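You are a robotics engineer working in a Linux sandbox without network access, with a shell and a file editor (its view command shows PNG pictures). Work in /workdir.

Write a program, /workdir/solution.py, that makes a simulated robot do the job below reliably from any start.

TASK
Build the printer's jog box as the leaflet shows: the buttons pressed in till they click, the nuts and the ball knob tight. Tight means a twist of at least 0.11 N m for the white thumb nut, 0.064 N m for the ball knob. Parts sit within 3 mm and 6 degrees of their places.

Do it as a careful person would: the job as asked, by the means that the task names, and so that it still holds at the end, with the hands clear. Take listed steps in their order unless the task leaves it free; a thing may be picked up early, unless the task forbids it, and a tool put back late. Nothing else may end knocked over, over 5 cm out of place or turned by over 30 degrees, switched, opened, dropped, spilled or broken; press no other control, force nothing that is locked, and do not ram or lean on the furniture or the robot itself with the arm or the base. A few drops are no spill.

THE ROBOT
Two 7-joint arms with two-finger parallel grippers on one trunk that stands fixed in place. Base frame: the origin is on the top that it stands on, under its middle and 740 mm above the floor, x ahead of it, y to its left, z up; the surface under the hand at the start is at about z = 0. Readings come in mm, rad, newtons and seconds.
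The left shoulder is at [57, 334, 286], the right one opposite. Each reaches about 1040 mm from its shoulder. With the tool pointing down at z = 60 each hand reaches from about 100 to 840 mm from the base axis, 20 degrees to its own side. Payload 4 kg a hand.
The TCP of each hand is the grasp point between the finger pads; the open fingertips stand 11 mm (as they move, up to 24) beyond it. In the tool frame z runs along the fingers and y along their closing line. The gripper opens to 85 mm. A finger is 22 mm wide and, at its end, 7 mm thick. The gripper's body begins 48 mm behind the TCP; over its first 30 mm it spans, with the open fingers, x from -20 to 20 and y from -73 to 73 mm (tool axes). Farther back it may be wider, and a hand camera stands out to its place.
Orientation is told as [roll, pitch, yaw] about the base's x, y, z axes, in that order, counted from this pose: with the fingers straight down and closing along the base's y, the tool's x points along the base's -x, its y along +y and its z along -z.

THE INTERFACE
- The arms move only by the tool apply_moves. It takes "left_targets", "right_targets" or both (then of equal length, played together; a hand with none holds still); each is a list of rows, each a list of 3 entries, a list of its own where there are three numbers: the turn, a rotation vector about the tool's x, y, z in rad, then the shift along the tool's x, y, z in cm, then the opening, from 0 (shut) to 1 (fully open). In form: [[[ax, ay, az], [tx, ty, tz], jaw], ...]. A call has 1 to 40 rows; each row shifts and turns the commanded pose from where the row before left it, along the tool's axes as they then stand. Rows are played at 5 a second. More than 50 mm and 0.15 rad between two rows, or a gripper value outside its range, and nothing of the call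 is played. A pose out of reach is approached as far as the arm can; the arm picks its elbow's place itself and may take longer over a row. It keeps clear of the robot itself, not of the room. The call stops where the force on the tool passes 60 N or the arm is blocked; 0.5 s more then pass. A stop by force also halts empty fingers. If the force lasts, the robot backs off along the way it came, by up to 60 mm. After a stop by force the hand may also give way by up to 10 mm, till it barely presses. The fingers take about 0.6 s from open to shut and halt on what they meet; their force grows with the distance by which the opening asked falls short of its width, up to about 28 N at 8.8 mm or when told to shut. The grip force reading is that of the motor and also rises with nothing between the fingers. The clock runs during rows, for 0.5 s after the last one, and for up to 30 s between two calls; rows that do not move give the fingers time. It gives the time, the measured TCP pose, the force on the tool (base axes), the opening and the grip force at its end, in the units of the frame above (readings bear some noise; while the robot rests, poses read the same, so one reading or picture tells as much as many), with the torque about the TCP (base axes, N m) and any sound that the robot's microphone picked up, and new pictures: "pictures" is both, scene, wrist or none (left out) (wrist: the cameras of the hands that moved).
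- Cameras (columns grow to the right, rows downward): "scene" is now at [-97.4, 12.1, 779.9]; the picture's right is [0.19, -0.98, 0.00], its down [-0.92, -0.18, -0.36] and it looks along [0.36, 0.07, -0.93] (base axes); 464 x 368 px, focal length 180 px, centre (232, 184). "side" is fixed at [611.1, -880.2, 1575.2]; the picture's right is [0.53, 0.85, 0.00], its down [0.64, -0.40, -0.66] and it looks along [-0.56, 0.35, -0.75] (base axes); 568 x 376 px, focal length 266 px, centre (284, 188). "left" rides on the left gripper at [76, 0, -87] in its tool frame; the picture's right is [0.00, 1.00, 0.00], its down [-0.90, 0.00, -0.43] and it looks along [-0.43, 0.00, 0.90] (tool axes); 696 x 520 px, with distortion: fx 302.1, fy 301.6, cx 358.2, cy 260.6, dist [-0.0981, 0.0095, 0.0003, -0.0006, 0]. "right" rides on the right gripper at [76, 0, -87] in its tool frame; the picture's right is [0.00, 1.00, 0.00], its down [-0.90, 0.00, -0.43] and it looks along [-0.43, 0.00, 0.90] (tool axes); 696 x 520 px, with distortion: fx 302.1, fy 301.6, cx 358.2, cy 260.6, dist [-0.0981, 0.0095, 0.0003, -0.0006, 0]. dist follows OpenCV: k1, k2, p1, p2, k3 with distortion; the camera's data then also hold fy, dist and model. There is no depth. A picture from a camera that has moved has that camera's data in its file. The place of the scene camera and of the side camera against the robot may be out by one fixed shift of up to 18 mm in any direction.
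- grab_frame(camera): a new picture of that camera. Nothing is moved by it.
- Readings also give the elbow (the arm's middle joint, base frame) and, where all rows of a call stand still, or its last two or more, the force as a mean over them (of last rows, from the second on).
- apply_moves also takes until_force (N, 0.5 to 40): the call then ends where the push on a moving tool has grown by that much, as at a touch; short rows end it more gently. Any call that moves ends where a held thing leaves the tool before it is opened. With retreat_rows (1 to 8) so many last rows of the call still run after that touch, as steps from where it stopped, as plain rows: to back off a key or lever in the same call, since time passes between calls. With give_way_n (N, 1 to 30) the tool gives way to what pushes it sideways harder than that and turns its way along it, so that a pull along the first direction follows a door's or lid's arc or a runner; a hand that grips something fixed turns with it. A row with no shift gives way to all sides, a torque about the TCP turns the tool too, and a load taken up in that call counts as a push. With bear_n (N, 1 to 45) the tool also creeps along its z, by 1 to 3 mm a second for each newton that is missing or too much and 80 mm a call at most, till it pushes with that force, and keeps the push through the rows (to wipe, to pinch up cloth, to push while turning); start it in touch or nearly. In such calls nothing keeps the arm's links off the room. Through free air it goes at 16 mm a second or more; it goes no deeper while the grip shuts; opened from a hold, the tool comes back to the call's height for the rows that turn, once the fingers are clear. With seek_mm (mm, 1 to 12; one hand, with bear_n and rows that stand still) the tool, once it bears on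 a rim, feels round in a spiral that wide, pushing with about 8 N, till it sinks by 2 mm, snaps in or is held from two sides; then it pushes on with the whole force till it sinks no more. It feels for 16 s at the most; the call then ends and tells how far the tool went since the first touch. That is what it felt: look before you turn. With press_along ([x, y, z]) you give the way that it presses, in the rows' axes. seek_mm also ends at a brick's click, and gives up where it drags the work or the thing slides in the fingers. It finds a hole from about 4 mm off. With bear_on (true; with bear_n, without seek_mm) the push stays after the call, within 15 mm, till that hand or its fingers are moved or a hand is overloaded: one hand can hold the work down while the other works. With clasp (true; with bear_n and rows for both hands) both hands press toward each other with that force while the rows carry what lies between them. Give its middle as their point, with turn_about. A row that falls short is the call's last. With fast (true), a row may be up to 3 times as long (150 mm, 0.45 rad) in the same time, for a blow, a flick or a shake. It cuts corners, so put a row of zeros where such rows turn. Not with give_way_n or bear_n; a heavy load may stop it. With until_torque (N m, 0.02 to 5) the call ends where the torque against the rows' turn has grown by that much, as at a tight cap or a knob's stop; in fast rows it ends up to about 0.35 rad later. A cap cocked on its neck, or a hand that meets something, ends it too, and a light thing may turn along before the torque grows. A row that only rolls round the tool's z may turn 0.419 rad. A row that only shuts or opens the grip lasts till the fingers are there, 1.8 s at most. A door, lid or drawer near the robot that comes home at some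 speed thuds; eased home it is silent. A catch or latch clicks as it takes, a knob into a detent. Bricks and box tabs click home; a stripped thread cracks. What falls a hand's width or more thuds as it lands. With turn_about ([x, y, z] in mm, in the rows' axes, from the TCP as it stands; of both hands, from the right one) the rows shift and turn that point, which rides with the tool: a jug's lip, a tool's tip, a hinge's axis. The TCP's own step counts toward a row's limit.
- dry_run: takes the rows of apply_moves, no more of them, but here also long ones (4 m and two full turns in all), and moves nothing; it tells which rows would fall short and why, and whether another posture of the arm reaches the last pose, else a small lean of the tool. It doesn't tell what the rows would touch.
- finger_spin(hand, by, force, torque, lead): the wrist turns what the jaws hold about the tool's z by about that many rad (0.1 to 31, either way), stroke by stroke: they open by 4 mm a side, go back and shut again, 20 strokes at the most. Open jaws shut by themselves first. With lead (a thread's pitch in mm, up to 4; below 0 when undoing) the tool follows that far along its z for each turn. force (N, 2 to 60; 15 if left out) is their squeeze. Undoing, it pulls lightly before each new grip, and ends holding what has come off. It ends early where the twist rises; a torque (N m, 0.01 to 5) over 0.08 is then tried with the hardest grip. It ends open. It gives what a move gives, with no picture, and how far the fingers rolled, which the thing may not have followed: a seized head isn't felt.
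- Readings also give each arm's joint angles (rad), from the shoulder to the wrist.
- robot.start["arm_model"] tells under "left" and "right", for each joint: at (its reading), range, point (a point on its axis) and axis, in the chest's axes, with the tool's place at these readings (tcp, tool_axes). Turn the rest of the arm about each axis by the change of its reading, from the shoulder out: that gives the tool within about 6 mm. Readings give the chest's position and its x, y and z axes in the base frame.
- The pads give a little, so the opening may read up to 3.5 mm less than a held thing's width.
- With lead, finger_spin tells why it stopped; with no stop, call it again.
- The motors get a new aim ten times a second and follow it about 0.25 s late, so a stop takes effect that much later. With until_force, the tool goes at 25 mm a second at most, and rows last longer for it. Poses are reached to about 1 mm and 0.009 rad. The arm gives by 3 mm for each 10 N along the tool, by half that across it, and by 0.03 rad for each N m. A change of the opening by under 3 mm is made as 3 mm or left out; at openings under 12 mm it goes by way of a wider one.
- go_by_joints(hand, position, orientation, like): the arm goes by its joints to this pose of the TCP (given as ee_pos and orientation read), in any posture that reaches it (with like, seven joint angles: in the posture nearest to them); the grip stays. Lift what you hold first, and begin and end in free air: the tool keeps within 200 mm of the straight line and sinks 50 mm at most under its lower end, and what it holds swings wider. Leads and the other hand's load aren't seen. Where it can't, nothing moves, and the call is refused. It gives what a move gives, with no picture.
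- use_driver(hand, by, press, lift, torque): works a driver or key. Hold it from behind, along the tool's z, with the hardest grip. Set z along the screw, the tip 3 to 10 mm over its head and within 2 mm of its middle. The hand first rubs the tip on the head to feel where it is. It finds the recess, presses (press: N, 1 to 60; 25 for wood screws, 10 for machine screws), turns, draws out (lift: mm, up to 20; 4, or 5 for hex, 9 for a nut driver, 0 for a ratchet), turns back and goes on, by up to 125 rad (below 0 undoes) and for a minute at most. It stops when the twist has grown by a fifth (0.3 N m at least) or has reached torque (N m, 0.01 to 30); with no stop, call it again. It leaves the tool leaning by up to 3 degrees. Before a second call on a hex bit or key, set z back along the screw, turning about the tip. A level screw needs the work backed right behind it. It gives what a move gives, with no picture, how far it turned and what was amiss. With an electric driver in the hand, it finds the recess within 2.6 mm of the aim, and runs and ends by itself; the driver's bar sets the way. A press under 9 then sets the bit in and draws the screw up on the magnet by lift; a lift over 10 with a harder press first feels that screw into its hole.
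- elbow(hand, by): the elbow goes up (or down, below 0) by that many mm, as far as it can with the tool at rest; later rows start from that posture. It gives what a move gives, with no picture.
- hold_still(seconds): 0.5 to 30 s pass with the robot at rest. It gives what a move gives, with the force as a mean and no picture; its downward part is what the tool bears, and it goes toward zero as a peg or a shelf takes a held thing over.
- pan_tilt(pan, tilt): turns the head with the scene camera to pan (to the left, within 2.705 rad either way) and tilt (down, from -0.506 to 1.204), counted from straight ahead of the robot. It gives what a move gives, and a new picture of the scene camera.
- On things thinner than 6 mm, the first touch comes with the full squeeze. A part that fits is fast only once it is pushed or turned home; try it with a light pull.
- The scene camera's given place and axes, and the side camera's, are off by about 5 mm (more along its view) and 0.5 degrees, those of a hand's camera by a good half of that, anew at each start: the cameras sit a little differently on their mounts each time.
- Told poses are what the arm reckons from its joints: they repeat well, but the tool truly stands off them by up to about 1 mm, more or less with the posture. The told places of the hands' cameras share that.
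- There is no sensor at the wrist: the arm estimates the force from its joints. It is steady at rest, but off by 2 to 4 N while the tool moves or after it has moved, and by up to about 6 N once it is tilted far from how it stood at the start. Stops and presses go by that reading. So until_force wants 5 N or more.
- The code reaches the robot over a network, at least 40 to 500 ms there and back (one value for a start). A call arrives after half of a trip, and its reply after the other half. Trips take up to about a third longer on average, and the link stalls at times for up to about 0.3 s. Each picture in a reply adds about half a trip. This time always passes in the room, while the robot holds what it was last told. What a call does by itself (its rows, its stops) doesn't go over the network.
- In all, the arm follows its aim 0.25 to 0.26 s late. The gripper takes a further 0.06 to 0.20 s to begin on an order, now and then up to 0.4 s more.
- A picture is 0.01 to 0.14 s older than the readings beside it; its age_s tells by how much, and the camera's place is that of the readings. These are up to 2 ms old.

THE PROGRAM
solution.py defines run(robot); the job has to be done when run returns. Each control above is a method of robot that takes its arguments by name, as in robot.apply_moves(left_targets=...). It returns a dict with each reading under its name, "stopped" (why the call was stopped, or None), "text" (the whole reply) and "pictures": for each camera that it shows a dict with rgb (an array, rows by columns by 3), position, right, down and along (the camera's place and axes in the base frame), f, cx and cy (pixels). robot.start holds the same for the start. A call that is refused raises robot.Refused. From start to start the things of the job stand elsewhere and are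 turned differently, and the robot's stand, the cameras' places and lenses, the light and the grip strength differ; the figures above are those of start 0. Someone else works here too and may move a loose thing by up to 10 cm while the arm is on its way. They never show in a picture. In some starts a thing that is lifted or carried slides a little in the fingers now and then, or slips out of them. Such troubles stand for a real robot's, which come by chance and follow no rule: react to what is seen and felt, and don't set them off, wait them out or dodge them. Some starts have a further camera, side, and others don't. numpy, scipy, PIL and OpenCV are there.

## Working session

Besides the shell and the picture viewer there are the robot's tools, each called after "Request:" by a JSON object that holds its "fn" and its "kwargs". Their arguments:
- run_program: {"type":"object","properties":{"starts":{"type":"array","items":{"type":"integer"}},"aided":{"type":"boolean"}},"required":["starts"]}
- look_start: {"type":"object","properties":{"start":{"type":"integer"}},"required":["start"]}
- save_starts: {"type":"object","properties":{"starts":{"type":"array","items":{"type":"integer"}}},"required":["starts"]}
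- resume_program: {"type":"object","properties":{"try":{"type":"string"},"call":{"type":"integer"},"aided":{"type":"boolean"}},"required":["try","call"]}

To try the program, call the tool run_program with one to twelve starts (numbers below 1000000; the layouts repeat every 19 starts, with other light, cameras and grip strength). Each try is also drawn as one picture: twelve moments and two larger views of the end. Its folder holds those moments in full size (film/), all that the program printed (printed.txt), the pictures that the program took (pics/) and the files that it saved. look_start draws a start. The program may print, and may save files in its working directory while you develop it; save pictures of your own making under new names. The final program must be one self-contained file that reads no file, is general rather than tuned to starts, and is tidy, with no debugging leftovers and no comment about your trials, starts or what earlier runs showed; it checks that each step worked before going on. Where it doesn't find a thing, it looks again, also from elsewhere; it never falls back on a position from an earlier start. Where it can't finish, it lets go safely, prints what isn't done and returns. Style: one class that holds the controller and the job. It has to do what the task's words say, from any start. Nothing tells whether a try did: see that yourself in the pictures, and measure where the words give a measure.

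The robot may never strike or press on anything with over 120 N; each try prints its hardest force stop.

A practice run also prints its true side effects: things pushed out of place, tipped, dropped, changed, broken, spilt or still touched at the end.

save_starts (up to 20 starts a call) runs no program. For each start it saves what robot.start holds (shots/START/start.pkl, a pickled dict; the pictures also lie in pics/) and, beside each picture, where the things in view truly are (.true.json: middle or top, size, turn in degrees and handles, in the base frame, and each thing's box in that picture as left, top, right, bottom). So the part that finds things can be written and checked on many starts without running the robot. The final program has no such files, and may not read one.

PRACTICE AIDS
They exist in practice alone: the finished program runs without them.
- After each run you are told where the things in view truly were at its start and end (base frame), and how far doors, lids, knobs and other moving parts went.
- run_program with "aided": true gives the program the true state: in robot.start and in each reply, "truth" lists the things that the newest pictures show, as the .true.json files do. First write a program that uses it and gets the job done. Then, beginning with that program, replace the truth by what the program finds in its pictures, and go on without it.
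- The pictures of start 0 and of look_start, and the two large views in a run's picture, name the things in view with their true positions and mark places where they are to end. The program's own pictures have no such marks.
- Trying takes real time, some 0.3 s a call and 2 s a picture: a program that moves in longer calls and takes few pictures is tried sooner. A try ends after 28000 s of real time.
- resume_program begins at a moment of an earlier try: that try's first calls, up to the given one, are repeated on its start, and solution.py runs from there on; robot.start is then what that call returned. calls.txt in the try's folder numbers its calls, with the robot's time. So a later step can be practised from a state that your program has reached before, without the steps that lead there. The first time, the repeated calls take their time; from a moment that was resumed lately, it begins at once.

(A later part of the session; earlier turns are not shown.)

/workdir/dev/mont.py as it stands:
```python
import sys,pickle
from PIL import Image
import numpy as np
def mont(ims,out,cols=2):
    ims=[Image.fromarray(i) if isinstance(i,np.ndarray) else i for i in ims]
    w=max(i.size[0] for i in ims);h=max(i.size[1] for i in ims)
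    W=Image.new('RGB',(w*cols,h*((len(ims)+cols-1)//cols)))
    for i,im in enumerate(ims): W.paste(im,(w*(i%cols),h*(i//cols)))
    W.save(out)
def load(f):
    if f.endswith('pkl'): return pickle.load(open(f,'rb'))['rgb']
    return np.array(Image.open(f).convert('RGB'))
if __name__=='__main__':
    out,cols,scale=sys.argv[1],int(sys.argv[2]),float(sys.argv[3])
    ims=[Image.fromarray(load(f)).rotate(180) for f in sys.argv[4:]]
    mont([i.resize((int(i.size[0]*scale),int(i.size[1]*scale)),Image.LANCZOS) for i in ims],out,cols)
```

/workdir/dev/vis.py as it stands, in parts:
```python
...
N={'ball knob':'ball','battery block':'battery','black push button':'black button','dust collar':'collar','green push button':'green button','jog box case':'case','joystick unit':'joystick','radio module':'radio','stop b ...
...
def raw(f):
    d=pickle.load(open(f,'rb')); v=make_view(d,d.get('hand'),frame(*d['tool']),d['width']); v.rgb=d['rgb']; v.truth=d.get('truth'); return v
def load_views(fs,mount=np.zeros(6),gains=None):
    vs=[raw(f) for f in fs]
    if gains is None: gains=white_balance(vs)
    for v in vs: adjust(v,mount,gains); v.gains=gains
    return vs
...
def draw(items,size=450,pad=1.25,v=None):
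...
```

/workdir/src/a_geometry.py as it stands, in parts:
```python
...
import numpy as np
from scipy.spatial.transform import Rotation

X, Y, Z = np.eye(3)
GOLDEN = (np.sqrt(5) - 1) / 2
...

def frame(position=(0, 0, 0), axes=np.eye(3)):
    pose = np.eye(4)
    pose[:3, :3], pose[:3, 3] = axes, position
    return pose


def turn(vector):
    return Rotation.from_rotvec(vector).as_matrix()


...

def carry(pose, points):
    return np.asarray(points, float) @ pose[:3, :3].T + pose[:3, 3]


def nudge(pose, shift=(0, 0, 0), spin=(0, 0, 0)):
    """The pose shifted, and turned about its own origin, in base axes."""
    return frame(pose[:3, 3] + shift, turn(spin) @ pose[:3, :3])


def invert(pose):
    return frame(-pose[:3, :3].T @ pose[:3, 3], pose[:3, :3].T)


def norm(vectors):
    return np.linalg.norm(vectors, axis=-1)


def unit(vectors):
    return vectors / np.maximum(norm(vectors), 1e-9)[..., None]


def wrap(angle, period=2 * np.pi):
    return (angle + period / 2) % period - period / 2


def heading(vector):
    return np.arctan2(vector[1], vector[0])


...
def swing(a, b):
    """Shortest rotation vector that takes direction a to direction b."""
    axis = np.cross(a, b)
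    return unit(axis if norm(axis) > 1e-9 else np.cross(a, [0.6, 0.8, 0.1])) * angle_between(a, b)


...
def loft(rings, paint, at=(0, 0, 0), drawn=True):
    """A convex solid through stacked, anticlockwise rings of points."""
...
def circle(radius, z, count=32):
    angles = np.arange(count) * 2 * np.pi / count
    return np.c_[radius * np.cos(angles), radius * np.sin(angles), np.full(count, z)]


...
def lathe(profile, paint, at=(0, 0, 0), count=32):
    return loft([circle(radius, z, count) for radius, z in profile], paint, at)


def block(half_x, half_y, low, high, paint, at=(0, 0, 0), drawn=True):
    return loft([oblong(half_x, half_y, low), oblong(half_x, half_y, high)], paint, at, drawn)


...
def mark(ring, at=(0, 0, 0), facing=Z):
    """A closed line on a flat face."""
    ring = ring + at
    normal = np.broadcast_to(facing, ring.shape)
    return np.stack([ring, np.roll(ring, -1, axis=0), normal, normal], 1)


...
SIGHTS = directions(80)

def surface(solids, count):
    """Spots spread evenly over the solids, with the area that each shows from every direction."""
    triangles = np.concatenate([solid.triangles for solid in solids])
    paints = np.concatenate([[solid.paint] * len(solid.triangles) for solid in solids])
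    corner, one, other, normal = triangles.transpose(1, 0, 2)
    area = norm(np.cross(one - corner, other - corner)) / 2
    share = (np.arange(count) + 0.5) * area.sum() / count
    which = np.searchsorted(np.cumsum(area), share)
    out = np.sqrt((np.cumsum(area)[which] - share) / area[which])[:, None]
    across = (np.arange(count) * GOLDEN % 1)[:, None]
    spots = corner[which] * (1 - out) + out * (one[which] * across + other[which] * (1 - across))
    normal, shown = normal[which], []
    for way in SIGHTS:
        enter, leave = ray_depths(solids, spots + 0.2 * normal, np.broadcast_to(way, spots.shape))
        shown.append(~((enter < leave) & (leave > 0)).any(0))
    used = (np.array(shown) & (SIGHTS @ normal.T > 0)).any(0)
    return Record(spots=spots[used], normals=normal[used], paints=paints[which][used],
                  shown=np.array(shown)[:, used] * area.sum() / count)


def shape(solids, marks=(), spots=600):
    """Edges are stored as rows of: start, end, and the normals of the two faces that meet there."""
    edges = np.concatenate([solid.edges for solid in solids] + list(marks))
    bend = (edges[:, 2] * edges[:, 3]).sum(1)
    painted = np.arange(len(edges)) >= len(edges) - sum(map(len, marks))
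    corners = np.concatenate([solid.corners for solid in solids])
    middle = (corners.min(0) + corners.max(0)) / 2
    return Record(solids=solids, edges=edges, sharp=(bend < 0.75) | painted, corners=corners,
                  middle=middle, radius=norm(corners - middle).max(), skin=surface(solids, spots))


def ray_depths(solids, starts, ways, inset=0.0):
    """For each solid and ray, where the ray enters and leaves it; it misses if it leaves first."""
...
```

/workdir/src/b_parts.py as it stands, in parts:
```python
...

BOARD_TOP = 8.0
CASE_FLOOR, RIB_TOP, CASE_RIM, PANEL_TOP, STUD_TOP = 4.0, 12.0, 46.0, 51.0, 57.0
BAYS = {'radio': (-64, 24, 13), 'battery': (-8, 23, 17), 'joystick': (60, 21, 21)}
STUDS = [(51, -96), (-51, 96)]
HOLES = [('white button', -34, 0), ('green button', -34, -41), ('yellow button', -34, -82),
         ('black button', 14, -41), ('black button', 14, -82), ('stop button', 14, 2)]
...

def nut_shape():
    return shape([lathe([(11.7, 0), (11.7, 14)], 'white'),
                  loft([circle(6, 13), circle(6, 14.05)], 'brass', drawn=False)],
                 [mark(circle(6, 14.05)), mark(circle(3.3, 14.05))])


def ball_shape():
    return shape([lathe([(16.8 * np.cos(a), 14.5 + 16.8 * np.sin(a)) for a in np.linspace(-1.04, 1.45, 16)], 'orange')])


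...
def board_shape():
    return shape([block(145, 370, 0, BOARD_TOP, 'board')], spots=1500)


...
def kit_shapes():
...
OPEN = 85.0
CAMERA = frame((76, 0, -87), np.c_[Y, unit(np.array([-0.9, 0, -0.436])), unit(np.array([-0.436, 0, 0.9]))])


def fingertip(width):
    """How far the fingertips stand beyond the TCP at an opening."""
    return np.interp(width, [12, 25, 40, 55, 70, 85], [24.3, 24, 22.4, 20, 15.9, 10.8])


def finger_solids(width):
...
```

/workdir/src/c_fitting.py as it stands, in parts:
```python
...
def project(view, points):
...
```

View /tmp/a.png

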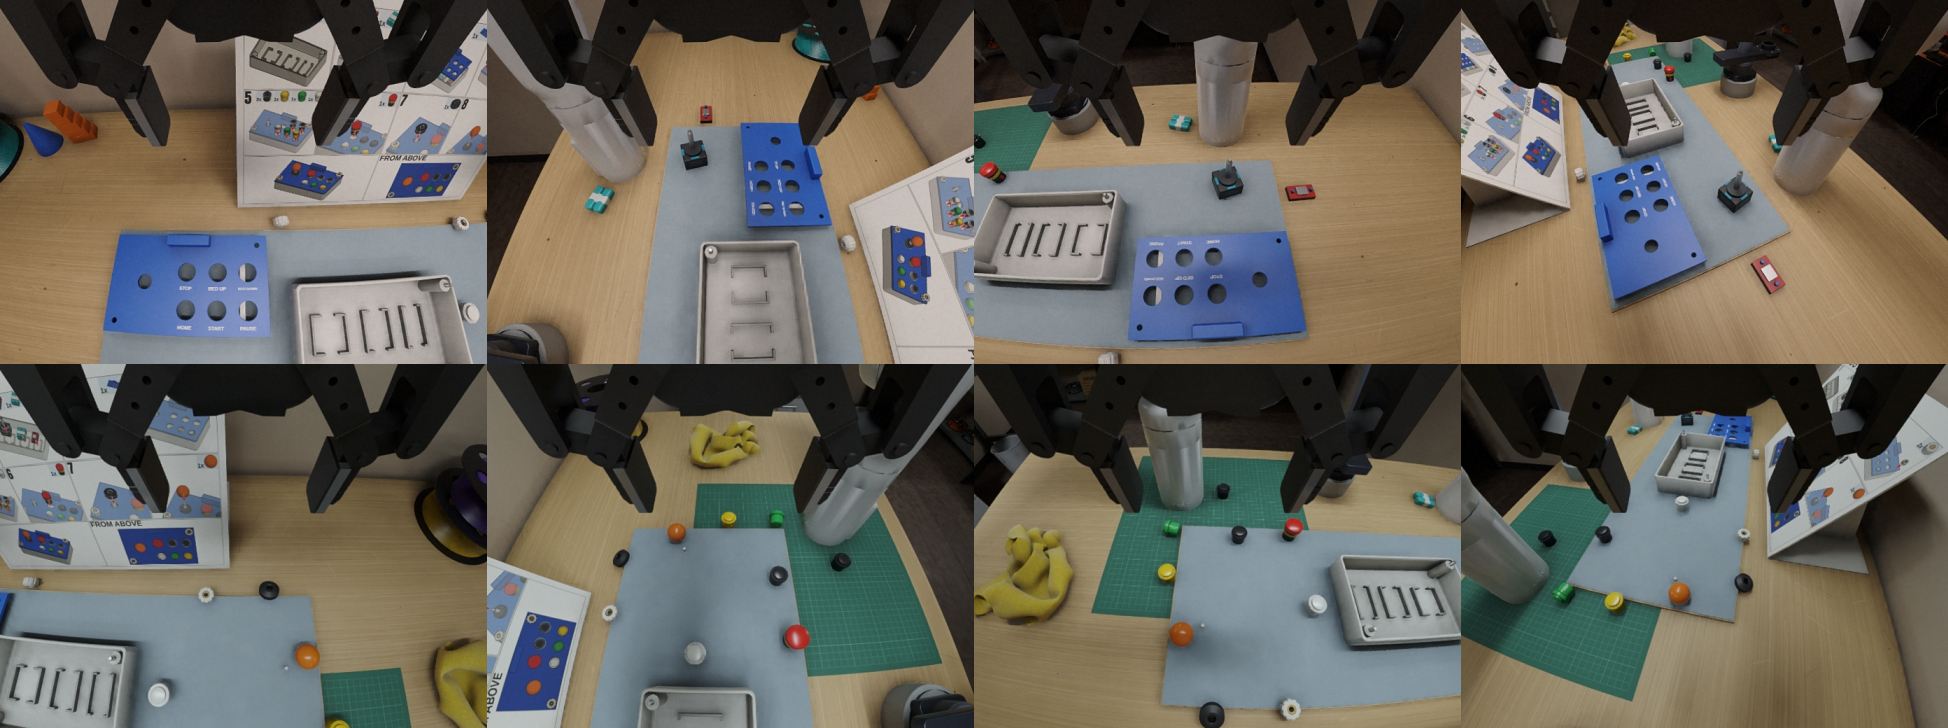

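```bash
cd /workdir; cat > /tmp/t.py <<'E'
import json,glob,sys
sys.path.insert(0,'dev')
from vis import N
for s in range(19):
    T={}
    for f in glob.glob(f'shots/{s}/**/*.true.json',recursive=True):
        d=json.load(open(f)); d=d if isinstance(d,list) else d.get('things',d)
        for t in d:
            T[(t['name'],tuple(t['centre']))]=t
    out=[]
    for t in sorted(T.values(),key=lambda t:t['name']):
        n=N.get(t['name'],t['name'])
        if n in('board','panel'): continue
        out.append('%s %d,%d%s'%(n.replace(' button','B')[:6],t['centre'][0],t['centre'][1],'/t%d'%t['tilt'] if t.get('tilt',0)>1 else ''))
    print(s,'; '.join(out))
E
python /tmp/t.py; python - <<'E'
import pickle
d=pickle.load(open('/workdir/shots/0/start.pkl','rb')); print(d.keys()); print(d['arm_model']['left']); print(d['text'][:1500])
E
```

```text
0 ball 501,-203; batter 206,297; blackB 170,-134; blackB 62,-104; collar 462,-331; greenB 296,-309; case 340,100; leafle 616,109; joysti 267,335; stopB 254,-218; whiteB 144,-44; nut 408,-74; nut 452,-90; yellow 293,-135
1 ball 576,-224; batter 186,307/t15; blackB 365,-167; blackB 322,-114; collar 396,-291; greenB 134,-42; case 340,100; joysti 290,375; printe 660,680; radio 159,425; trial  680,600; whiteB 303,-220; nut 496,-91/t20; nut 465,122; yellow 296,-50
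2 ball 464,-203; batter 210,265; blackB 167,-85; blackB 271,-305; collar 469,-370; greenB 238,-119; case 340,50; leafle 610,-35; joysti 102,180; radio 209,439/t10; stopB 211,-170; whiteB 60,-128; nut 473,-82; nut 473,28; yellow 211,-292
3 ball 501,-272; batter 171,267/t14; blackB 286,-358; blackB 204,-210; collar 480,-391; greenB 133,-229; case 340,0; leafle 624,-12; joysti 196,180; radio 257,377/t26; stopB 103,-144; whiteB 290,-204; nut 483,-195/t2; nut 499,46/t90; yellow 361,-204
4 ball 415,-257; batter 137,231; blackB 170,-251/t84; blackB 197,-364; collar 478,-314; greenB 279,-222; case 340,0; leafle 618,40; joysti 269,245; radio 175,311/t19; stopB 286,-427; whiteB 215,-134; nut 442,-1; nut 484,-78/t2; yellow 267,-369
5 ball 571,-327; batter 175,188/t10; blackB 244,-283; collar 374,-289; greenB 215,-202; case 340,-50; leafle 620,-47; joysti 164,101/t13; radio 217,270; stopB 317,-207; whiteB 225,-381; nut 380,-240; nut 456,-28; yellow 331,-401
6 ball 389,-279; batter 222,231; blackB 306,-261; blackB 368,-198; collar 494,-335/t20; greenB 170,-282/t84; case 340,0; leafle 612,52; joysti 117,182; radio 201,299; stopB 208,-141; whiteB 101,-163; nut 455,-115; nut 453,-188; yellow 278,-328
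7 ball 345,-298; batter 40,244; blackB 57,-242; blackB 174,-214; collar 443,-252/t22; greenB 158,-338/t84; case 290,50; leafle 573,23; joysti 202,329; radio 218,459; stopB 164,-119; whiteB 298,-101; nut 432,-154/t2; nut 445,163/t90; yellow 251,-332
8 ball 393,-357; blackB 180,-223/t84; collar 467,-373/t31; greenB 344,-233; case 340,0; leafle 619,-39; joysti 228,260; radio 249,363; stopB 316,-332; whiteB 240,-252; nut 455,-51; nut 482,44; yellow 338,-165
9 ball 421,-311; batter 253,148; blackB 263,-399/t84; collar 572,-335; greenB 326,-229; case 340,0; leafle 623,-4; joysti 197,279; radio 179,368/t12; stopB 228,-279; whiteB 206,-133; nut 433,-51; nut 421,-145
10 ball 398,-209; batter 270,305; blackB 302,-295/t84; collar 479,-148; case 340,100; leafle 616,133; joysti 119,231; printe 660,680; radio 232,418; trial  680,600; nut 380,-79; nut 463,31; yellow 274,-222
11 ball 563,-246; batter 284,310; blackB 271,-337; blackB 339,-164; collar 405,-373/t30; greenB 320,-344; case 340,0; leafle 622,32; joysti 130,193; radio 143,294; stopB 330,-416; whiteB 183,-307; nut 448,-4; nut 445,-78; yellow 168,-176/t84
12 ball 445,-336; batter 176,274/t10; blackB 275,-166; blackB 245,-361; collar 509,-424; greenB 166,-192/t84; case 340,0; leafle 628,12; joysti 248,266; radio 220,381/t17; stopB 162,-311/t83; whiteB 367,-267; nut 469,-132; nut 492,52/t42; yellow 329,-422
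13 ball 370,-269; batter 171,237/t9; blackB 335,-91; blackB 344,-168; collar 470,-264; greenB 318,-250; case 340,100; leafle 630,100; joysti 288,399; radio 220,457; stopB 236,-309/t83; whiteB 144,-227; nut 463,14; nut 499,-101; yellow 251,-158
14 ball 435,-186; batter 94,243; blackB 211,-50; blackB 273,-228; collar 468,-318; greenB 135,-208; case 340,100; leafle 625,104; joysti 260,299; radio 123,412; stopB 104,-74; whiteB 304,-294; nut 378,-91; nut 491,47/t48; yellow 302,-147
15 ball 413,-260; blackB 356,-317; collar 405,-168; greenB 238,-232; case 340,100; leafle 629,127; joysti 247,254; stopB 249,-181; trial  680,600; nut 461,129; nut 503,-47; yellow 369,-92
16 ball 518,-302; blackB 305,-120; collar 440,-249/t27; case 290,50; leafle 569,55; joysti 116,215/t9; radio 190,398; whiteB 247,-100; nut 406,4; nut 405,-148; yellow 230,-347/t84
17 ball 451,-340; batter 280,159; blackB 268,-441; collar 518,-230; case 340,0; leafle 621,37; radio 177,357/t11; stopB 340,-315; whiteB 293,-179; nut 430,-204; nut 480,-15
18 ball 378,-233; batter 184,301; blackB 297,-334; blackB 282,-227; collar 431,-293; case 290,50; leafle 569,53; joysti 50,233; radio 192,441/t10; whiteB 215,-335/t84; nut 407,-75; nut 425,-169; yellow 221,-175
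dict_keys(['stopped', 'text', 't', 'left_ee_pos', 'left_orientation', 'left_ft_force', 'left_moment', 'left_grip_width', 'left_grasp_force', 'left_joint angles', 'left_elbow', 'right_ee_pos', 'right_orientation', 'right_ft_force', 'right_moment', 'right_grip_width', 'right_grasp_force', 'right_joint angles', 'right_elbow', 'chest position', 'chest axes', 'head pan, tilt', 'pictures', 'arm_model'])
{'at': [-0.61697, 0.58154, -1.18316, 1.38963, 0.53372, 1.51582, 2.60874], 'range': [[-3.05433, 3.05433], [-2.19911, 2.19911], [-3.05433, 3.05433], [0.03491, 2.53073], [-3.05433, 3.05433], [-2.04204, 2.04204], [-3.05433, 3.05433]], 'point': [[60.0, 330.0, -128.3], [56.9, 334.4, 0.0], [147.5, 406.4, 175.8], [239.1, 468.5, 354.9], [415.9, 358.3, 346.9], [507.0, 304.6, 341.2], [507.1, 304.2, 173.8]], 'axis': [[0.0, 0.0, -1.0], [-0.5786, 0.8156, 0.0], [0.448, 0.3178, 0.8356], [0.4122, 0.756, -0.5085], [0.8611, -0.5057, -0.0537], [0.5064, 0.8623, -0.0005], [0.0008, -0.0011, -1.0]], 'slides': [False, False, False, False, False, False, False], 'tcp': [507.2, 304.1, 31.7], 'tool_axes': [[-1.0, -0.0019, -0.0008], [-0.0019, 1.0, -0.0011], [0.0008, -0.0011, -1.0]]}
t: 0.0
left_ee_pos: [507.2, 304.3, 317.6]
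left_orientation: [-0.002, 0.0, 0.002]
left_ft_force: [0.0, 0.0, 0.0]
left_moment: [0.0, 0.0, 0.0]
left_grip_width: 85.1
left_grasp_force: 0.0
left_joint angles: [-0.618, 0.581, -1.183, 1.389, 0.534, 1.517, 2.609]
left_elbow: [239.0, 469.0, 641.0]
right_ee_pos: [442.0, -127.4, 304.3]
right_orientation: [0.0, 0.0, 0.002]
right_ft_force: [0.0, 0.0, 0.0]
right_moment: [0.0, 0.0, 0.0]
right_grip_width: 85.1
right_grasp_force: 0.1
right_joint angles: [0.016, 0.384, -0.686, 1.484, 0.244, 1.361, 2.426]
right_elbow: [214.0, -334.0, 677.9]
chest position: [-0.2, 0.1, 285.7]
chest axes: [[1.0, 0.0004, 0.0], [-0.0004, 1.0, 0.0], [0.0, 0.0, 1.0]]
head pan, tilt: [0.192, 1.201]
```

```bash
cd /workdir; df -h . | tail -1; du -sh runs; ls runs/006_start0/pics | head -5; cat runs/006_start0/pics/$(ls runs/006_start0/pics | grep json | head -1) | head -c 900; echo; tail -5 runs/006_start0/calls.txt | cut -c1-200; grep -n -i "panel\|seek" runs/005_start0/printed.txt | cut -c1-260 | tail -22
```

```text
/dev/vda        252G  1.9G   80G   3% /
412M	runs
150_right.json
150_right.png
161_right.json
161_right.png
165_right.json
{"position": [344.7, 133.0, 255.0], "right": [1.0, 0.0014, 0.0023], "down": [0.0002, -0.9021, 0.4314], "along": [0.0027, -0.4314, -0.9021], "f": 302.1, "cx": 358.2, "cy": 260.6, "fy": 301.6, "dist": [-0.0981, 0.0095, 0.0003, -0.0006, 0], "model": "radial", "age_s": 0.102}
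282 888.8 s finger_spin
283 888.9 s grab_frame
284 889.8 s apply_moves
285 891.4 s apply_moves
286 891.5 s grab_frame
10:seek t 69.6 [333.6, 34.1, 43.4] [0.002, 0.0, 3.14] F [4.0, -3.2, 9.9] M [0.08, 0.2, -0.17] w 25.9 27.6 | the left tool went since the first touch: [-6.5, -1.9, -4.0]
29:seek t 156.6 [346.1, 154.2, 56.4] [0.003, -0.002, 3.136] F [-0.4, -1.4, 1.9] M [0.12, -0.2, 0.17] w 42.2 27.7 | the right tool went since the first touch: [4.7, -4.8, -7.8] | stopped in row 2 (right hand): it sank and bears again, or is held from two sides;
32:   TRUTH {'name': 'button panel', 'centre': [409.0, 350.0, 171.0], 'yaw': -90.0, 'tilt': 0, 'foot_top_z': [158.0, 184.0]}
33:   TRUTH {'name': 'button panel', 'centre': [341.0, 100.0, 170.0], 'yaw': -90.0, 'tilt': 0, 'foot_top_z': [158.0, 183.0]}
34:   TRUTH {'name': 'button panel', 'centre': [342.0, 100.0, 81.0], 'yaw': -90.0, 'tilt': 0, 'foot_top_z': [68.0, 94.0]}
38:   TRUTH {'name': 'button panel', 'centre': [343.0, 99.0, 77.0], 'yaw': -90.0, 'tilt': 0, 'foot_top_z': [65.0, 90.0]}
39:seek t 205.0 [400.1, 94.2, 85.7] [0.002, -0.017, 1.573] F [0.0, 1.7, 2.6] M [-0.31, -0.05, -0.07] w 14.8 27.4 | the left tool went since the first touch: [1.7, -5.1, -10.5] | stopped in row 2 (left hand): it sank and bears again, or is held from two sides; 
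40:   TRUTH {'name': 'button panel', 'centre': [345.0, 94.0, 67.0], 'yaw': -90.0, 'tilt': 0, 'foot_top_z': [54.0, 79.0]}
41:   TRUTH {'name': 'button panel', 'centre': [345.0, 94.0, 67.0], 'yaw': -90.0, 'tilt': 0, 'foot_top_z': [54.0, 79.0]}
```

```bash
cd /workdir; python - <<'E'
import re
p='src/a_geometry.py'; s=open(p).read()
old=s[s.index('def surface(solids, count):'):s.index('def shape(solids')]
new='''def scatter(solids, count):
    """Spots spread evenly over the solids, with their normals and paints, and the area of each."""
    triangles = np.concatenate([solid.triangles for solid in solids])
    paints = np.concatenate([[solid.paint] * len(solid.triangles) for solid in solids])
    corner, one, other, normal = triangles.transpose(1, 0, 2)
    area = norm(np.cross(one - corner, other - corner)) / 2
    share = (np.arange(count) + 0.5) * area.sum() / count
    which = np.searchsorted(np.cumsum(area), share)
    out = np.sqrt((np.cumsum(area)[which] - share) / area[which])[:, None]
    across = (np.arange(count) * GOLDEN % 1)[:, None]
    spots = corner[which] * (1 - out) + out * (one[which] * across + other[which] * (1 - across))
    return spots, normal[which], paints[which], area.sum() / count


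def surface(solids, count):
    """Spots on the outside of the solids, with the area that each shows from every direction."""
    spots, normals, paints, area = scatter(solids, count)
    shown = []
    for way in SIGHTS:
        enter, leave = ray_depths(solids, spots + 0.2 * normals, np.broadcast_to(way, spots.shape))
        shown.append(~((enter < leave) & (leave > 0)).any(0))
    used = (np.array(shown) & (SIGHTS @ normals.T > 0)).any(0)
    return Record(spots=spots[used], normals=normals[used], paints=paints[used],
                  shown=np.array(shown)[:, used] * area)


'''
s=s.replace(old,new)
s=s.replace("from scipy.spatial.transform import Rotation\n","from scipy.spatial.transform import Rotation, Slerp\n")
s=s.replace('''def frame(position=(0, 0, 0), axes=np.eye(3)):
    pose = np.eye(4)
    pose[:3, :3], pose[:3, 3] = axes, position
    return pose
''','''def frame(position=(0, 0, 0), axes=np.eye(3)):
    """A pose, or a stack of them."""
    pose = np.zeros(np.broadcast_shapes(np.shape(position)[:-1], np.shape(axes)[:-2]) + (4, 4))
    pose[..., :3, :3], pose[..., :3, 3], pose[..., 3, 3] = axes, position, 1
    return pose
''')
s=s.replace('''def carry(pose, points):
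    return np.asarray(points, float) @ pose[:3, :3].T + pose[:3, 3]
''','''def carry(pose, points):
    """Points given in the frame of a pose, or of each in a stack of poses, as they stand outside it."""
    shift = pose[:3, 3] if pose.ndim == 2 else pose[:, None, :3, 3]
    return np.asarray(points, float) @ np.swapaxes(pose[..., :3, :3], -1, -2) + shift
''')
s=s.replace('''def nudge(pose, shift=(0, 0, 0), spin=(0, 0, 0)):
    """The pose shifted, and turned about its own origin, in base axes."""
    return frame(pose[:3, 3] + shift, turn(spin) @ pose[:3, :3])


def invert(pose):
    return frame(-pose[:3, :3].T @ pose[:3, 3], pose[:3, :3].T)
''','''def nudge(pose, shift=(0, 0, 0), spin=(0, 0, 0), pivot=(0, 0, 0)):
    """The pose shifted, and turned about a point of its own, in base axes."""
    axes = turn(spin) @ pose[..., :3, :3]
    return frame(pose[..., :3, 3] + shift + (pose[..., :3, :3] - axes) @ pivot, axes)


def invert(pose):
    return np.linalg.inv(pose)


def tilt(pose):
    return np.arccos(np.clip(pose[..., 2, 2], -1, 1))
''')
open(p,'w').write(s)
p='src/b_parts.py'; s=open(p).read()
s=s.replace('''    return shape([block(145, 370, 0, BOARD_TOP, 'board')], spots=1500)
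''','''    """The parts board, with the two rests for the panel and its peg."""
    rests = [block(47, 4, BOARD_TOP, REST_TOP, 'white', (67, y, 0), drawn=False) for y in (175, 325)]
    peg = loft([circle(4, BOARD_TOP, 8), circle(4, REST_TOP, 8)], 'white', (43, -320, 0), drawn=False)
    return shape([block(145, 370, 0, BOARD_TOP, 'board'), peg] + rests, spots=1500)
''')
s=s.replace("BOARD_TOP = 8.0\n","BOARD_TOP, REST_TOP = 8.0, 20.0\n")
open(p,'w').write(s)
E
cat > /tmp/m.py <<'E'
import sys; sys.path.insert(0,'dev')
from vis import *
ims=[]
for s,f,c in [(3,'s0r',(499,46)),(3,'s0l',(499,46)),(3,'s1l',(499,46)),(3,'s3l',(499,46)),(3,'s1r',(499,46)),(3,'s3r',(499,46)),(7,'s0l',(445,163)),(7,'s1l',(445,163)),(7,'s2l',(445,163)),(7,'s3l',(445,163)),(7,'s0r',(445,163)),(7,'s1r',(445,163))]:
    v=raw(f'runs/007_start{s}/{f}.pkl'); p=project(v,np.array([*c,12.]))
    k=5; M=np.array([[-k,0,120+k*p[0]],[0,-k,120+k*p[1]]]); ims.append(cv2.warpAffine(v.rgb,M,(240,240),flags=cv2.INTER_CUBIC))
mont(ims,'/tmp/a.png',6)
E
rm -f /tmp/a.png; python /tmp/m.py
```

```text
(no output)
```

View /tmp/a.png

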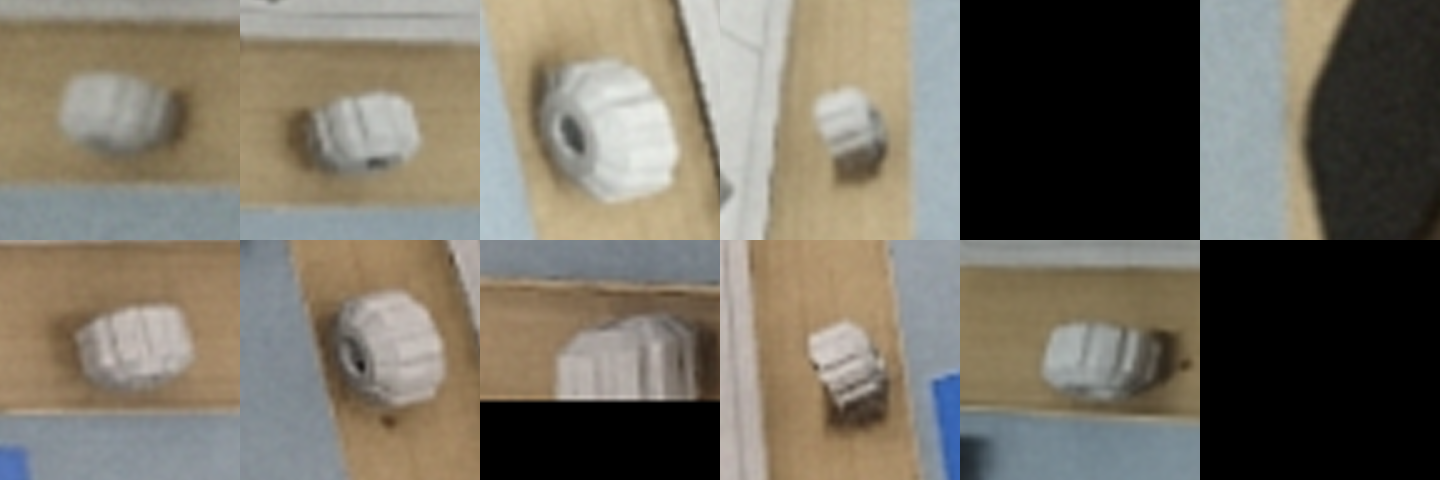

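```bash
cd /workdir; cat > /tmp/m.py <<'E'
import sys; sys.path.insert(0,'dev')
from vis import *
S=kit_shapes(); mR=np.load('/tmp/mR.npy')[:6]
ims=[];ims2=[]
vs=load_views([f'runs/004_start0/nut{k}.pkl' for k in range(3)]+['runs/006_start0/nuthold0.pkl','runs/006_start0/nutover1.pkl'],mR)
for i,v in enumerate(vs):
    P=frame([408.3,-74,8]) if i<3 else frame(v.tool[:3,3]-[0,0,27.1])
    x=fit(lambda x:[(S['nut'],nudge(P,[x[0],x[1],0]),v)],[2,2],[4,3,2]); P=nudge(P,[*x,0])
    im=draw([(S['nut'],P,v)],340,1.5); ims.append(im)
    Pp=project(v,carry(P,S['nut'].corners)); c=(Pp.min(0)+Pp.max(0))/2; r=(Pp.max(0)-Pp.min(0)).max()/2*1.5; k=340/(2*r)
    ims2.append(cv2.warpAffine(v.rgb,np.array([[-k,0,170+k*c[0]],[0,-k,170+k*c[1]]]),(340,340),flags=cv2.INTER_CUBIC))
mont(ims+ims2,'/tmp/a.png',5)
E
rm -f /tmp/a.png; python /tmp/m.py
```

```text
(no output)
```

View /tmp/a.png

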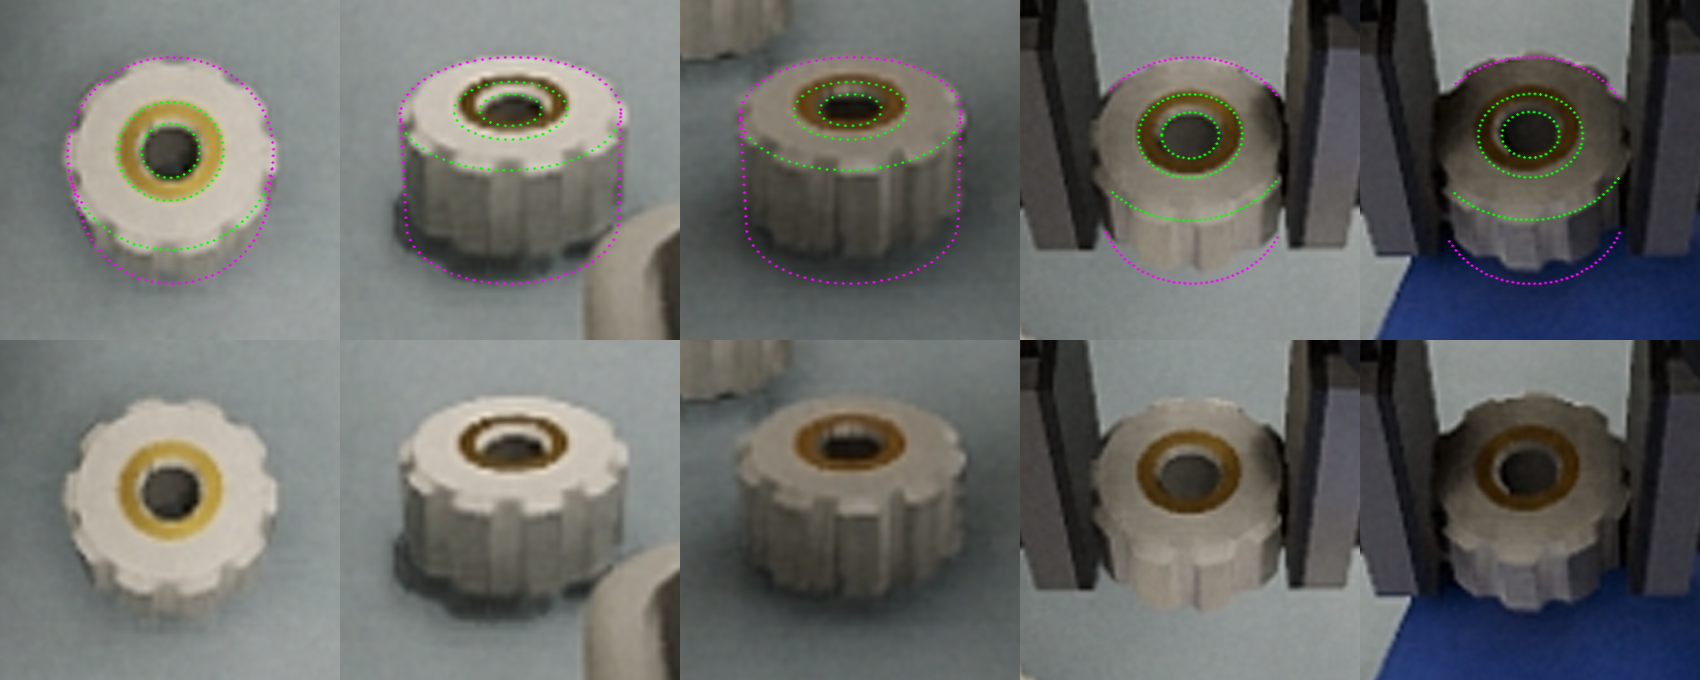

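```bash
cd /workdir; python - <<'E'
p='src/b_parts.py'; s=open(p).read()
old=s[s.index('def nut_shape'):s.index('def ball_shape')]
new='''def nut_shape():
    return shape([lathe([(8, 0), (9, 3)], 'white'), lathe([(11.7, 3), (11.7, 13.6)], 'white'),
                  loft([circle(6, 13), circle(6, 14.2)], 'brass', drawn=False)],
                 [mark(circle(6, 14.2)), mark(circle(3.3, 13.6)), mark(circle(3.3, 0), facing=-Z)])


'''
s=s.replace(old,new)
s=s.replace('''CAMERA = frame((76, 0, -87), np.c_[Y, unit(np.array([-0.9, 0, -0.436])), unit(np.array([-0.436, 0, 0.9]))])
''','''EYE = np.array([76.0, 0, -87])
''')
s+='''

def hand_probes(*widths):
    """Points all over the hand at these openings, in the tool frame, with a margin round its bulk."""
    bulk = [block(64, 50, -176, -66, 'black', (41, 0, 0)), block(20, 46, -116, -74, 'black', (-40, 0, 0)),
            lathe([(52, -360), (52, -140)], 'white', count=12)]
    fingers = [finger_solids(width) for width in widths]
    return np.concatenate([scatter(bulk, 700)[0]] + [scatter(solids, 700)[0] for solids in fingers]
                          + [solid.corners for solid in sum(fingers, bulk)])
'''
open(p,'w').write(s)
E
cat > src/e_planning.py <<'E'


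# ---------------------------------------------------------------- reach and room

SIDES = {'left': 1, 'right': -1}
DOWN = np.diag([-1.0, 1.0, -1.0])
UPPER_ARM, FOREARM, WRIST = 421.0, 314.0, 310.0
CELL, MAP_CORNER, MAP_SIZE = 2.0, np.array([-300, -900]), np.array([650, 900])
COLUMNS = [(60, 330, 52), (60, -330, 52), (-20, 0, 50)]


def shoulder(hand):
    return np.array([60.0, 330 * SIDES[hand], 286])


def downward(yaw, pitch=0.0):
    """Tool axes with the fingers down; a positive pitch raises the camera."""
    return turn(np.multiply.outer(yaw, Z)) @ turn(np.multiply.outer(pitch, Y)) @ DOWN


def lean(tools):
    return np.pi - tilt(tools)


def posture(hand, tools):
    """With the elbow up: the angle of the last joint, and a cost that soars near the arm's limits."""
    x, y, z = np.moveaxis(tools[..., :3, :3], -1, 0)
    span = tools[..., :3, 3] - WRIST * z - shoulder(hand)
    length, way = norm(span)[..., None], unit(span)
    along = np.minimum((length ** 2 + UPPER_ARM ** 2 - FOREARM ** 2) / (2 * length), UPPER_ARM)
    forearm = unit(span - way * along - unit(Z - way * way[..., 2:]) * np.sqrt(UPPER_ARM ** 2 - along ** 2))
    hinge, level = np.cross(forearm, z), unit(np.cross(Z, way))
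    hinge = hinge * np.sign((hinge * level).sum(-1, keepdims=True)) + 0.3 * level
    roll = SIDES[hand] * np.arctan2(-(hinge * x).sum(-1), -(hinge * y).sum(-1))
    bend = np.arccos(np.clip((forearm * z).sum(-1), -1, 1))
    excess = np.array([(285 - length[..., 0]) / 15, (length[..., 0] - 650) / 25, (230 - norm(span[..., :2])) / 20,
                       (bend - 1.7) / 0.12, (abs(roll) - 2.2) / 0.35])
    strain = (np.maximum(excess, 0) ** 2).sum(0)
    return roll, np.where(strain < 6, strain, np.inf)


def cells(points):
    index = np.clip(np.round((points[..., :2] - MAP_CORNER) / CELL).astype(int), 0, MAP_SIZE - 1)
    return index[..., 0], index[..., 1]


def relief(things):
    """Map of the greatest height of the things at each place."""
    heights = np.zeros(MAP_SIZE, np.float32)
    for thing in things:
        rows, columns = (np.arange(index.min(), index.max() + 1)
                         for index in cells(carry(thing.pose, thing.body.corners)))
        grid = np.stack(np.meshgrid(rows, columns, [0], indexing='ij'), -1).reshape(-1, 3)
        starts = carry(invert(thing.pose), grid * CELL + [*MAP_CORNER, 0])
        enter, leave = ray_depths(thing.body.solids, starts, thing.pose[2:3, :3])
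        np.maximum.at(heights, (grid[:, 0], grid[:, 1]), np.where(enter < leave, leave, 0).max(0))
    return heights


def widened(heights, margin):
    """The map with everything grown sideways, and with the robot's own columns in it."""
    size = 2 * int(margin / CELL) + 1
    heights = cv2.dilate(heights, np.ones((size, size), np.uint8))
    for x, y, radius in COLUMNS:
        row, column = cells(np.array([x, y]))
        cv2.circle(heights, (int(column), int(row)), int(radius / CELL), 800, -1)
    return heights


def gaps(tools, probes, *maps):
    """For each map and tool pose, how high the lowest probe stands over it."""
    found = []
    for first in range(0, len(tools), 200):
        points = carry(tools[first:first + 200], probes)
        index = cells(points)
        found.append([(points[..., 2] - heights[index]).min(1) for heights in maps])
    return np.concatenate(found, axis=1)


def crowding(tools, probes, heights):
    """A cost that grows as the hand comes near things."""
    short = gaps(tools, probes, *(widened(heights, margin) for margin in (2, 6, 14))) < 0.5
    return np.where(short[0], np.inf, 2.0 * short[1] + 0.5 * short[2])


def sweep(hand, start, goal, roll):
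    """Poses from start to goal that skirt the arm's own foot and keep its last joint in range."""
    share = np.linspace(0, 1, 60)[:, None]
    places = start[:3, 3] + share * (goal - start)[:3, 3]
    out = (places - shoulder(hand)) * [1, 1, 0]
    least = np.linspace(*np.minimum(norm(out[[0, -1]]), 300), len(share))
    places += unit(out) * np.maximum(least - norm(out), 0)[:, None]
    leans = [swing(-Z, pose[:3, 2]) for pose in (start, goal)]
    yaws = [heading(turn(-leaning) @ -pose[:3, 0]) for leaning, pose in zip(leans, (start, goal))]

    def path(laps):
        spins = yaws[0] + share[:, 0] * (wrap(yaws[1] - yaws[0]) + 2 * np.pi * laps)
        return frame(places, turn(leans[0] + share * (leans[1] - leans[0])) @ downward(spins))

    def last_roll(tools):
        return abs(np.unwrap(np.r_[roll, posture(hand, tools)[0]])[-1])

    return min(map(path, (0, -1, 1)), key=last_roll)


def paced(path, stride, eased=True):
    """A pose for each row along a path, with a gentle start and end."""
    path = np.asarray(path)
    axes = Rotation.from_matrix(path[:, :3, :3])
    effort = np.maximum(norm(np.diff(path[:, :3, 3], axis=0)) / stride, (axes[1:] * axes[:-1].inv()).magnitude() / 0.14)
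    clock = np.r_[0, np.cumsum(effort + 1e-6)]
    beats = np.ones(int(np.ceil(clock[-1])))
    if eased and clock[-1] > 0.3:
        beats = np.r_[0.4, beats[1:], 0.45, 0.15]
    times = np.minimum(np.cumsum(beats) / beats.sum(), 1) * clock[-1]
    places = np.stack([np.interp(times, clock, column) for column in path[:, :3, 3].T], -1)
    return list(frame(places, Slerp(clock, axes)(times).as_matrix()))


# ---------------------------------------------------------------- holding and fitting the parts

def handling(paint, radius, width, tips, band, entry, home, top, length=0, spins=24, at=(0, 0), force=8, torque=None):
    """How a kind of part is found, held and fitted.

    It shows as a patch of this paint and radius. The pads meet it, width apart, over this band of
    height and this length to either side, the fingertips standing tips over its underside. In the
    case's frame it can catch at the height entry and ends at the height home; top is its own height
    where it is pressed.
    """
    return Record(**{**locals(), 'spins': np.arange(spins) * 2 * np.pi / spins + (np.pi / 2 if at[0] else 0)})


KINDS = {
    'joystick': handling('black', 24, 42, 17, (0, 28), RIB_TOP, CASE_FLOOR, 78, length=15, spins=4),
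    'radio': handling('red', 16, 26, 4.5, (0, 9), RIB_TOP, CASE_FLOOR, 13, length=16, spins=2),
    'battery': handling('teal', 20, 34, 5.5, (5, 12), RIB_TOP, CASE_FLOOR, 17, length=14, spins=2),
    'panel': handling('blue', 80, 14.6, 8, (5, 25), STUD_TOP, CASE_RIM, 5, length=20, spins=2, at=(57, 0)),
    'nut': handling('white', 12, 23.4, 3, (3, 13.6), STUD_TOP, PANEL_TOP, 14, torque=0.155),
    'stop button': handling('red', 15, 30.8, 16, (29, 37.5), PANEL_TOP, 32.7, 40.5, force=30),
    'collar': handling('black', 14, 32, 2, (0, 8), 76, PANEL_TOP, 12),
    'ball': handling('orange', 16, 33.6, 6, (12, 17), 82, 76, 31.2, torque=0.09),
    **{paint + ' button': handling(paint, 14, 28, 11.5, (18.5, 23.3), PANEL_TOP, 32.7, 28.6, force=30)
       for paint in ('white', 'green', 'yellow', 'black')}}
STEPS = ([(kind, 0, y) for kind, (y, _, _) in BAYS.items()] + [('panel', 0, 0)] + [('nut', x, y) for x, y in STUDS]
         + HOLES + [(kind, 0, BAYS['joystick'][0]) for kind in ('collar', 'ball')])


def plain_grips(how):
    """Tool poses in a part's own frame, straight from above."""
    return frame((*how.at, how.tips + fingertip(how.width)), downward(how.spins))


def leaning_grips(how):
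    """Tool poses in a part's own frame, from all sides, with how far inside the pads' rim they meet it."""
    spin, pitch, aside, depth = np.array(list(itertools.product(
        how.spins, np.radians(np.arange(-150, 151, 10)), (-6, 0, 6), np.arange(-4, 15, 2)))).T
    tip, middle = fingertip(how.width), np.mean(how.band)
    grips = frame((0, 0, middle), downward(spin, pitch)) @ frame(np.c_[aside, 0 * aside, depth - tip])
    along, up = (values.ravel() for values in np.meshgrid(np.linspace(-1, 1, 7) * how.length, np.linspace(*how.band, 5)))
    met = frame(axes=turn(np.outer(spin, Z)))
    x, _, z = np.moveaxis(carry(invert(grips) @ met, np.c_[along, 0 * along, up]), -1, 0)
    hold = np.minimum(11 - abs(x), tip - z).max(1)
    return grips[hold > 3], hold[hold > 3]


def sightings(place, distance):
    """Tool poses whose camera has a place in the part of its picture that the fingers leave free."""
    yaw, pitch, ray, scale = np.array(list(itertools.product(
        np.arange(16) * np.pi / 8, (0, -0.4, 0.4), range(5), (1, 1.35)))).T
    rays = unit(np.array([[-0.2, 0.62, 1], [-0.2, -0.62, 1], [-0.5, 0, 1], [0.1, 0.3, 1], [0.1, -0.3, 1]]))
    offsets = EYE + rays[ray.astype(int)] * (distance * scale)[:, None]
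    return frame(place, downward(yaw, pitch)) @ frame(-offsets)
E
python - <<'E'
import sys; sys.path.insert(0,'/workdir/dev')
from vis import *
t=time.time(); g,h=leaning_grips(KINDS['nut']); print(g.shape,time.time()-t)
t=time.time(); p=hand_probes(24,38); print(p.shape,time.time()-t)
S=kit_shapes(); t=time.time()
H=relief([Record(body=S['board'],pose=frame((340,100,0))),Record(body=S['case'],pose=frame((340,100,8))),Record(body=S['leaflet'],pose=frame((525,100,0))),Record(body=S['ball'],pose=frame((400,-200,8)))]); print(time.time()-t)
cv2.imwrite('/tmp/a.png',np.clip(widened(H,2)*3,0,255).astype(np.uint8)[::-1,::-1])
t=time.time(); c=crowding(sightings(np.array([500,46,12.]),180),p,H); print(np.isfinite(c).mean(),time.time()-t)
st=pickle.load(open('/workdir/shots/0/start.pkl','rb'))
for hand in SIDES:
    T=frame(st[hand+'_ee_pos'],downward(0.0)); print(posture(hand,T),st[hand+'_joint angles'][6])
print(len(paced(sweep('left',frame((440,210,250),downward(0.5)),frame((340,370,250),downward(4.4,-.2)),2.3),40)))
E
```

```text
(16056, 4, 4) 0.16127419471740723
(2284, 3) 0.007764577865600586
0.13200998306274414
0.65625 0.06675100326538086
(np.float64(3.0841871007630663), array(inf)) 2.609
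(np.float64(2.653947996663508), array(1.68219415)) 2.426
30
```

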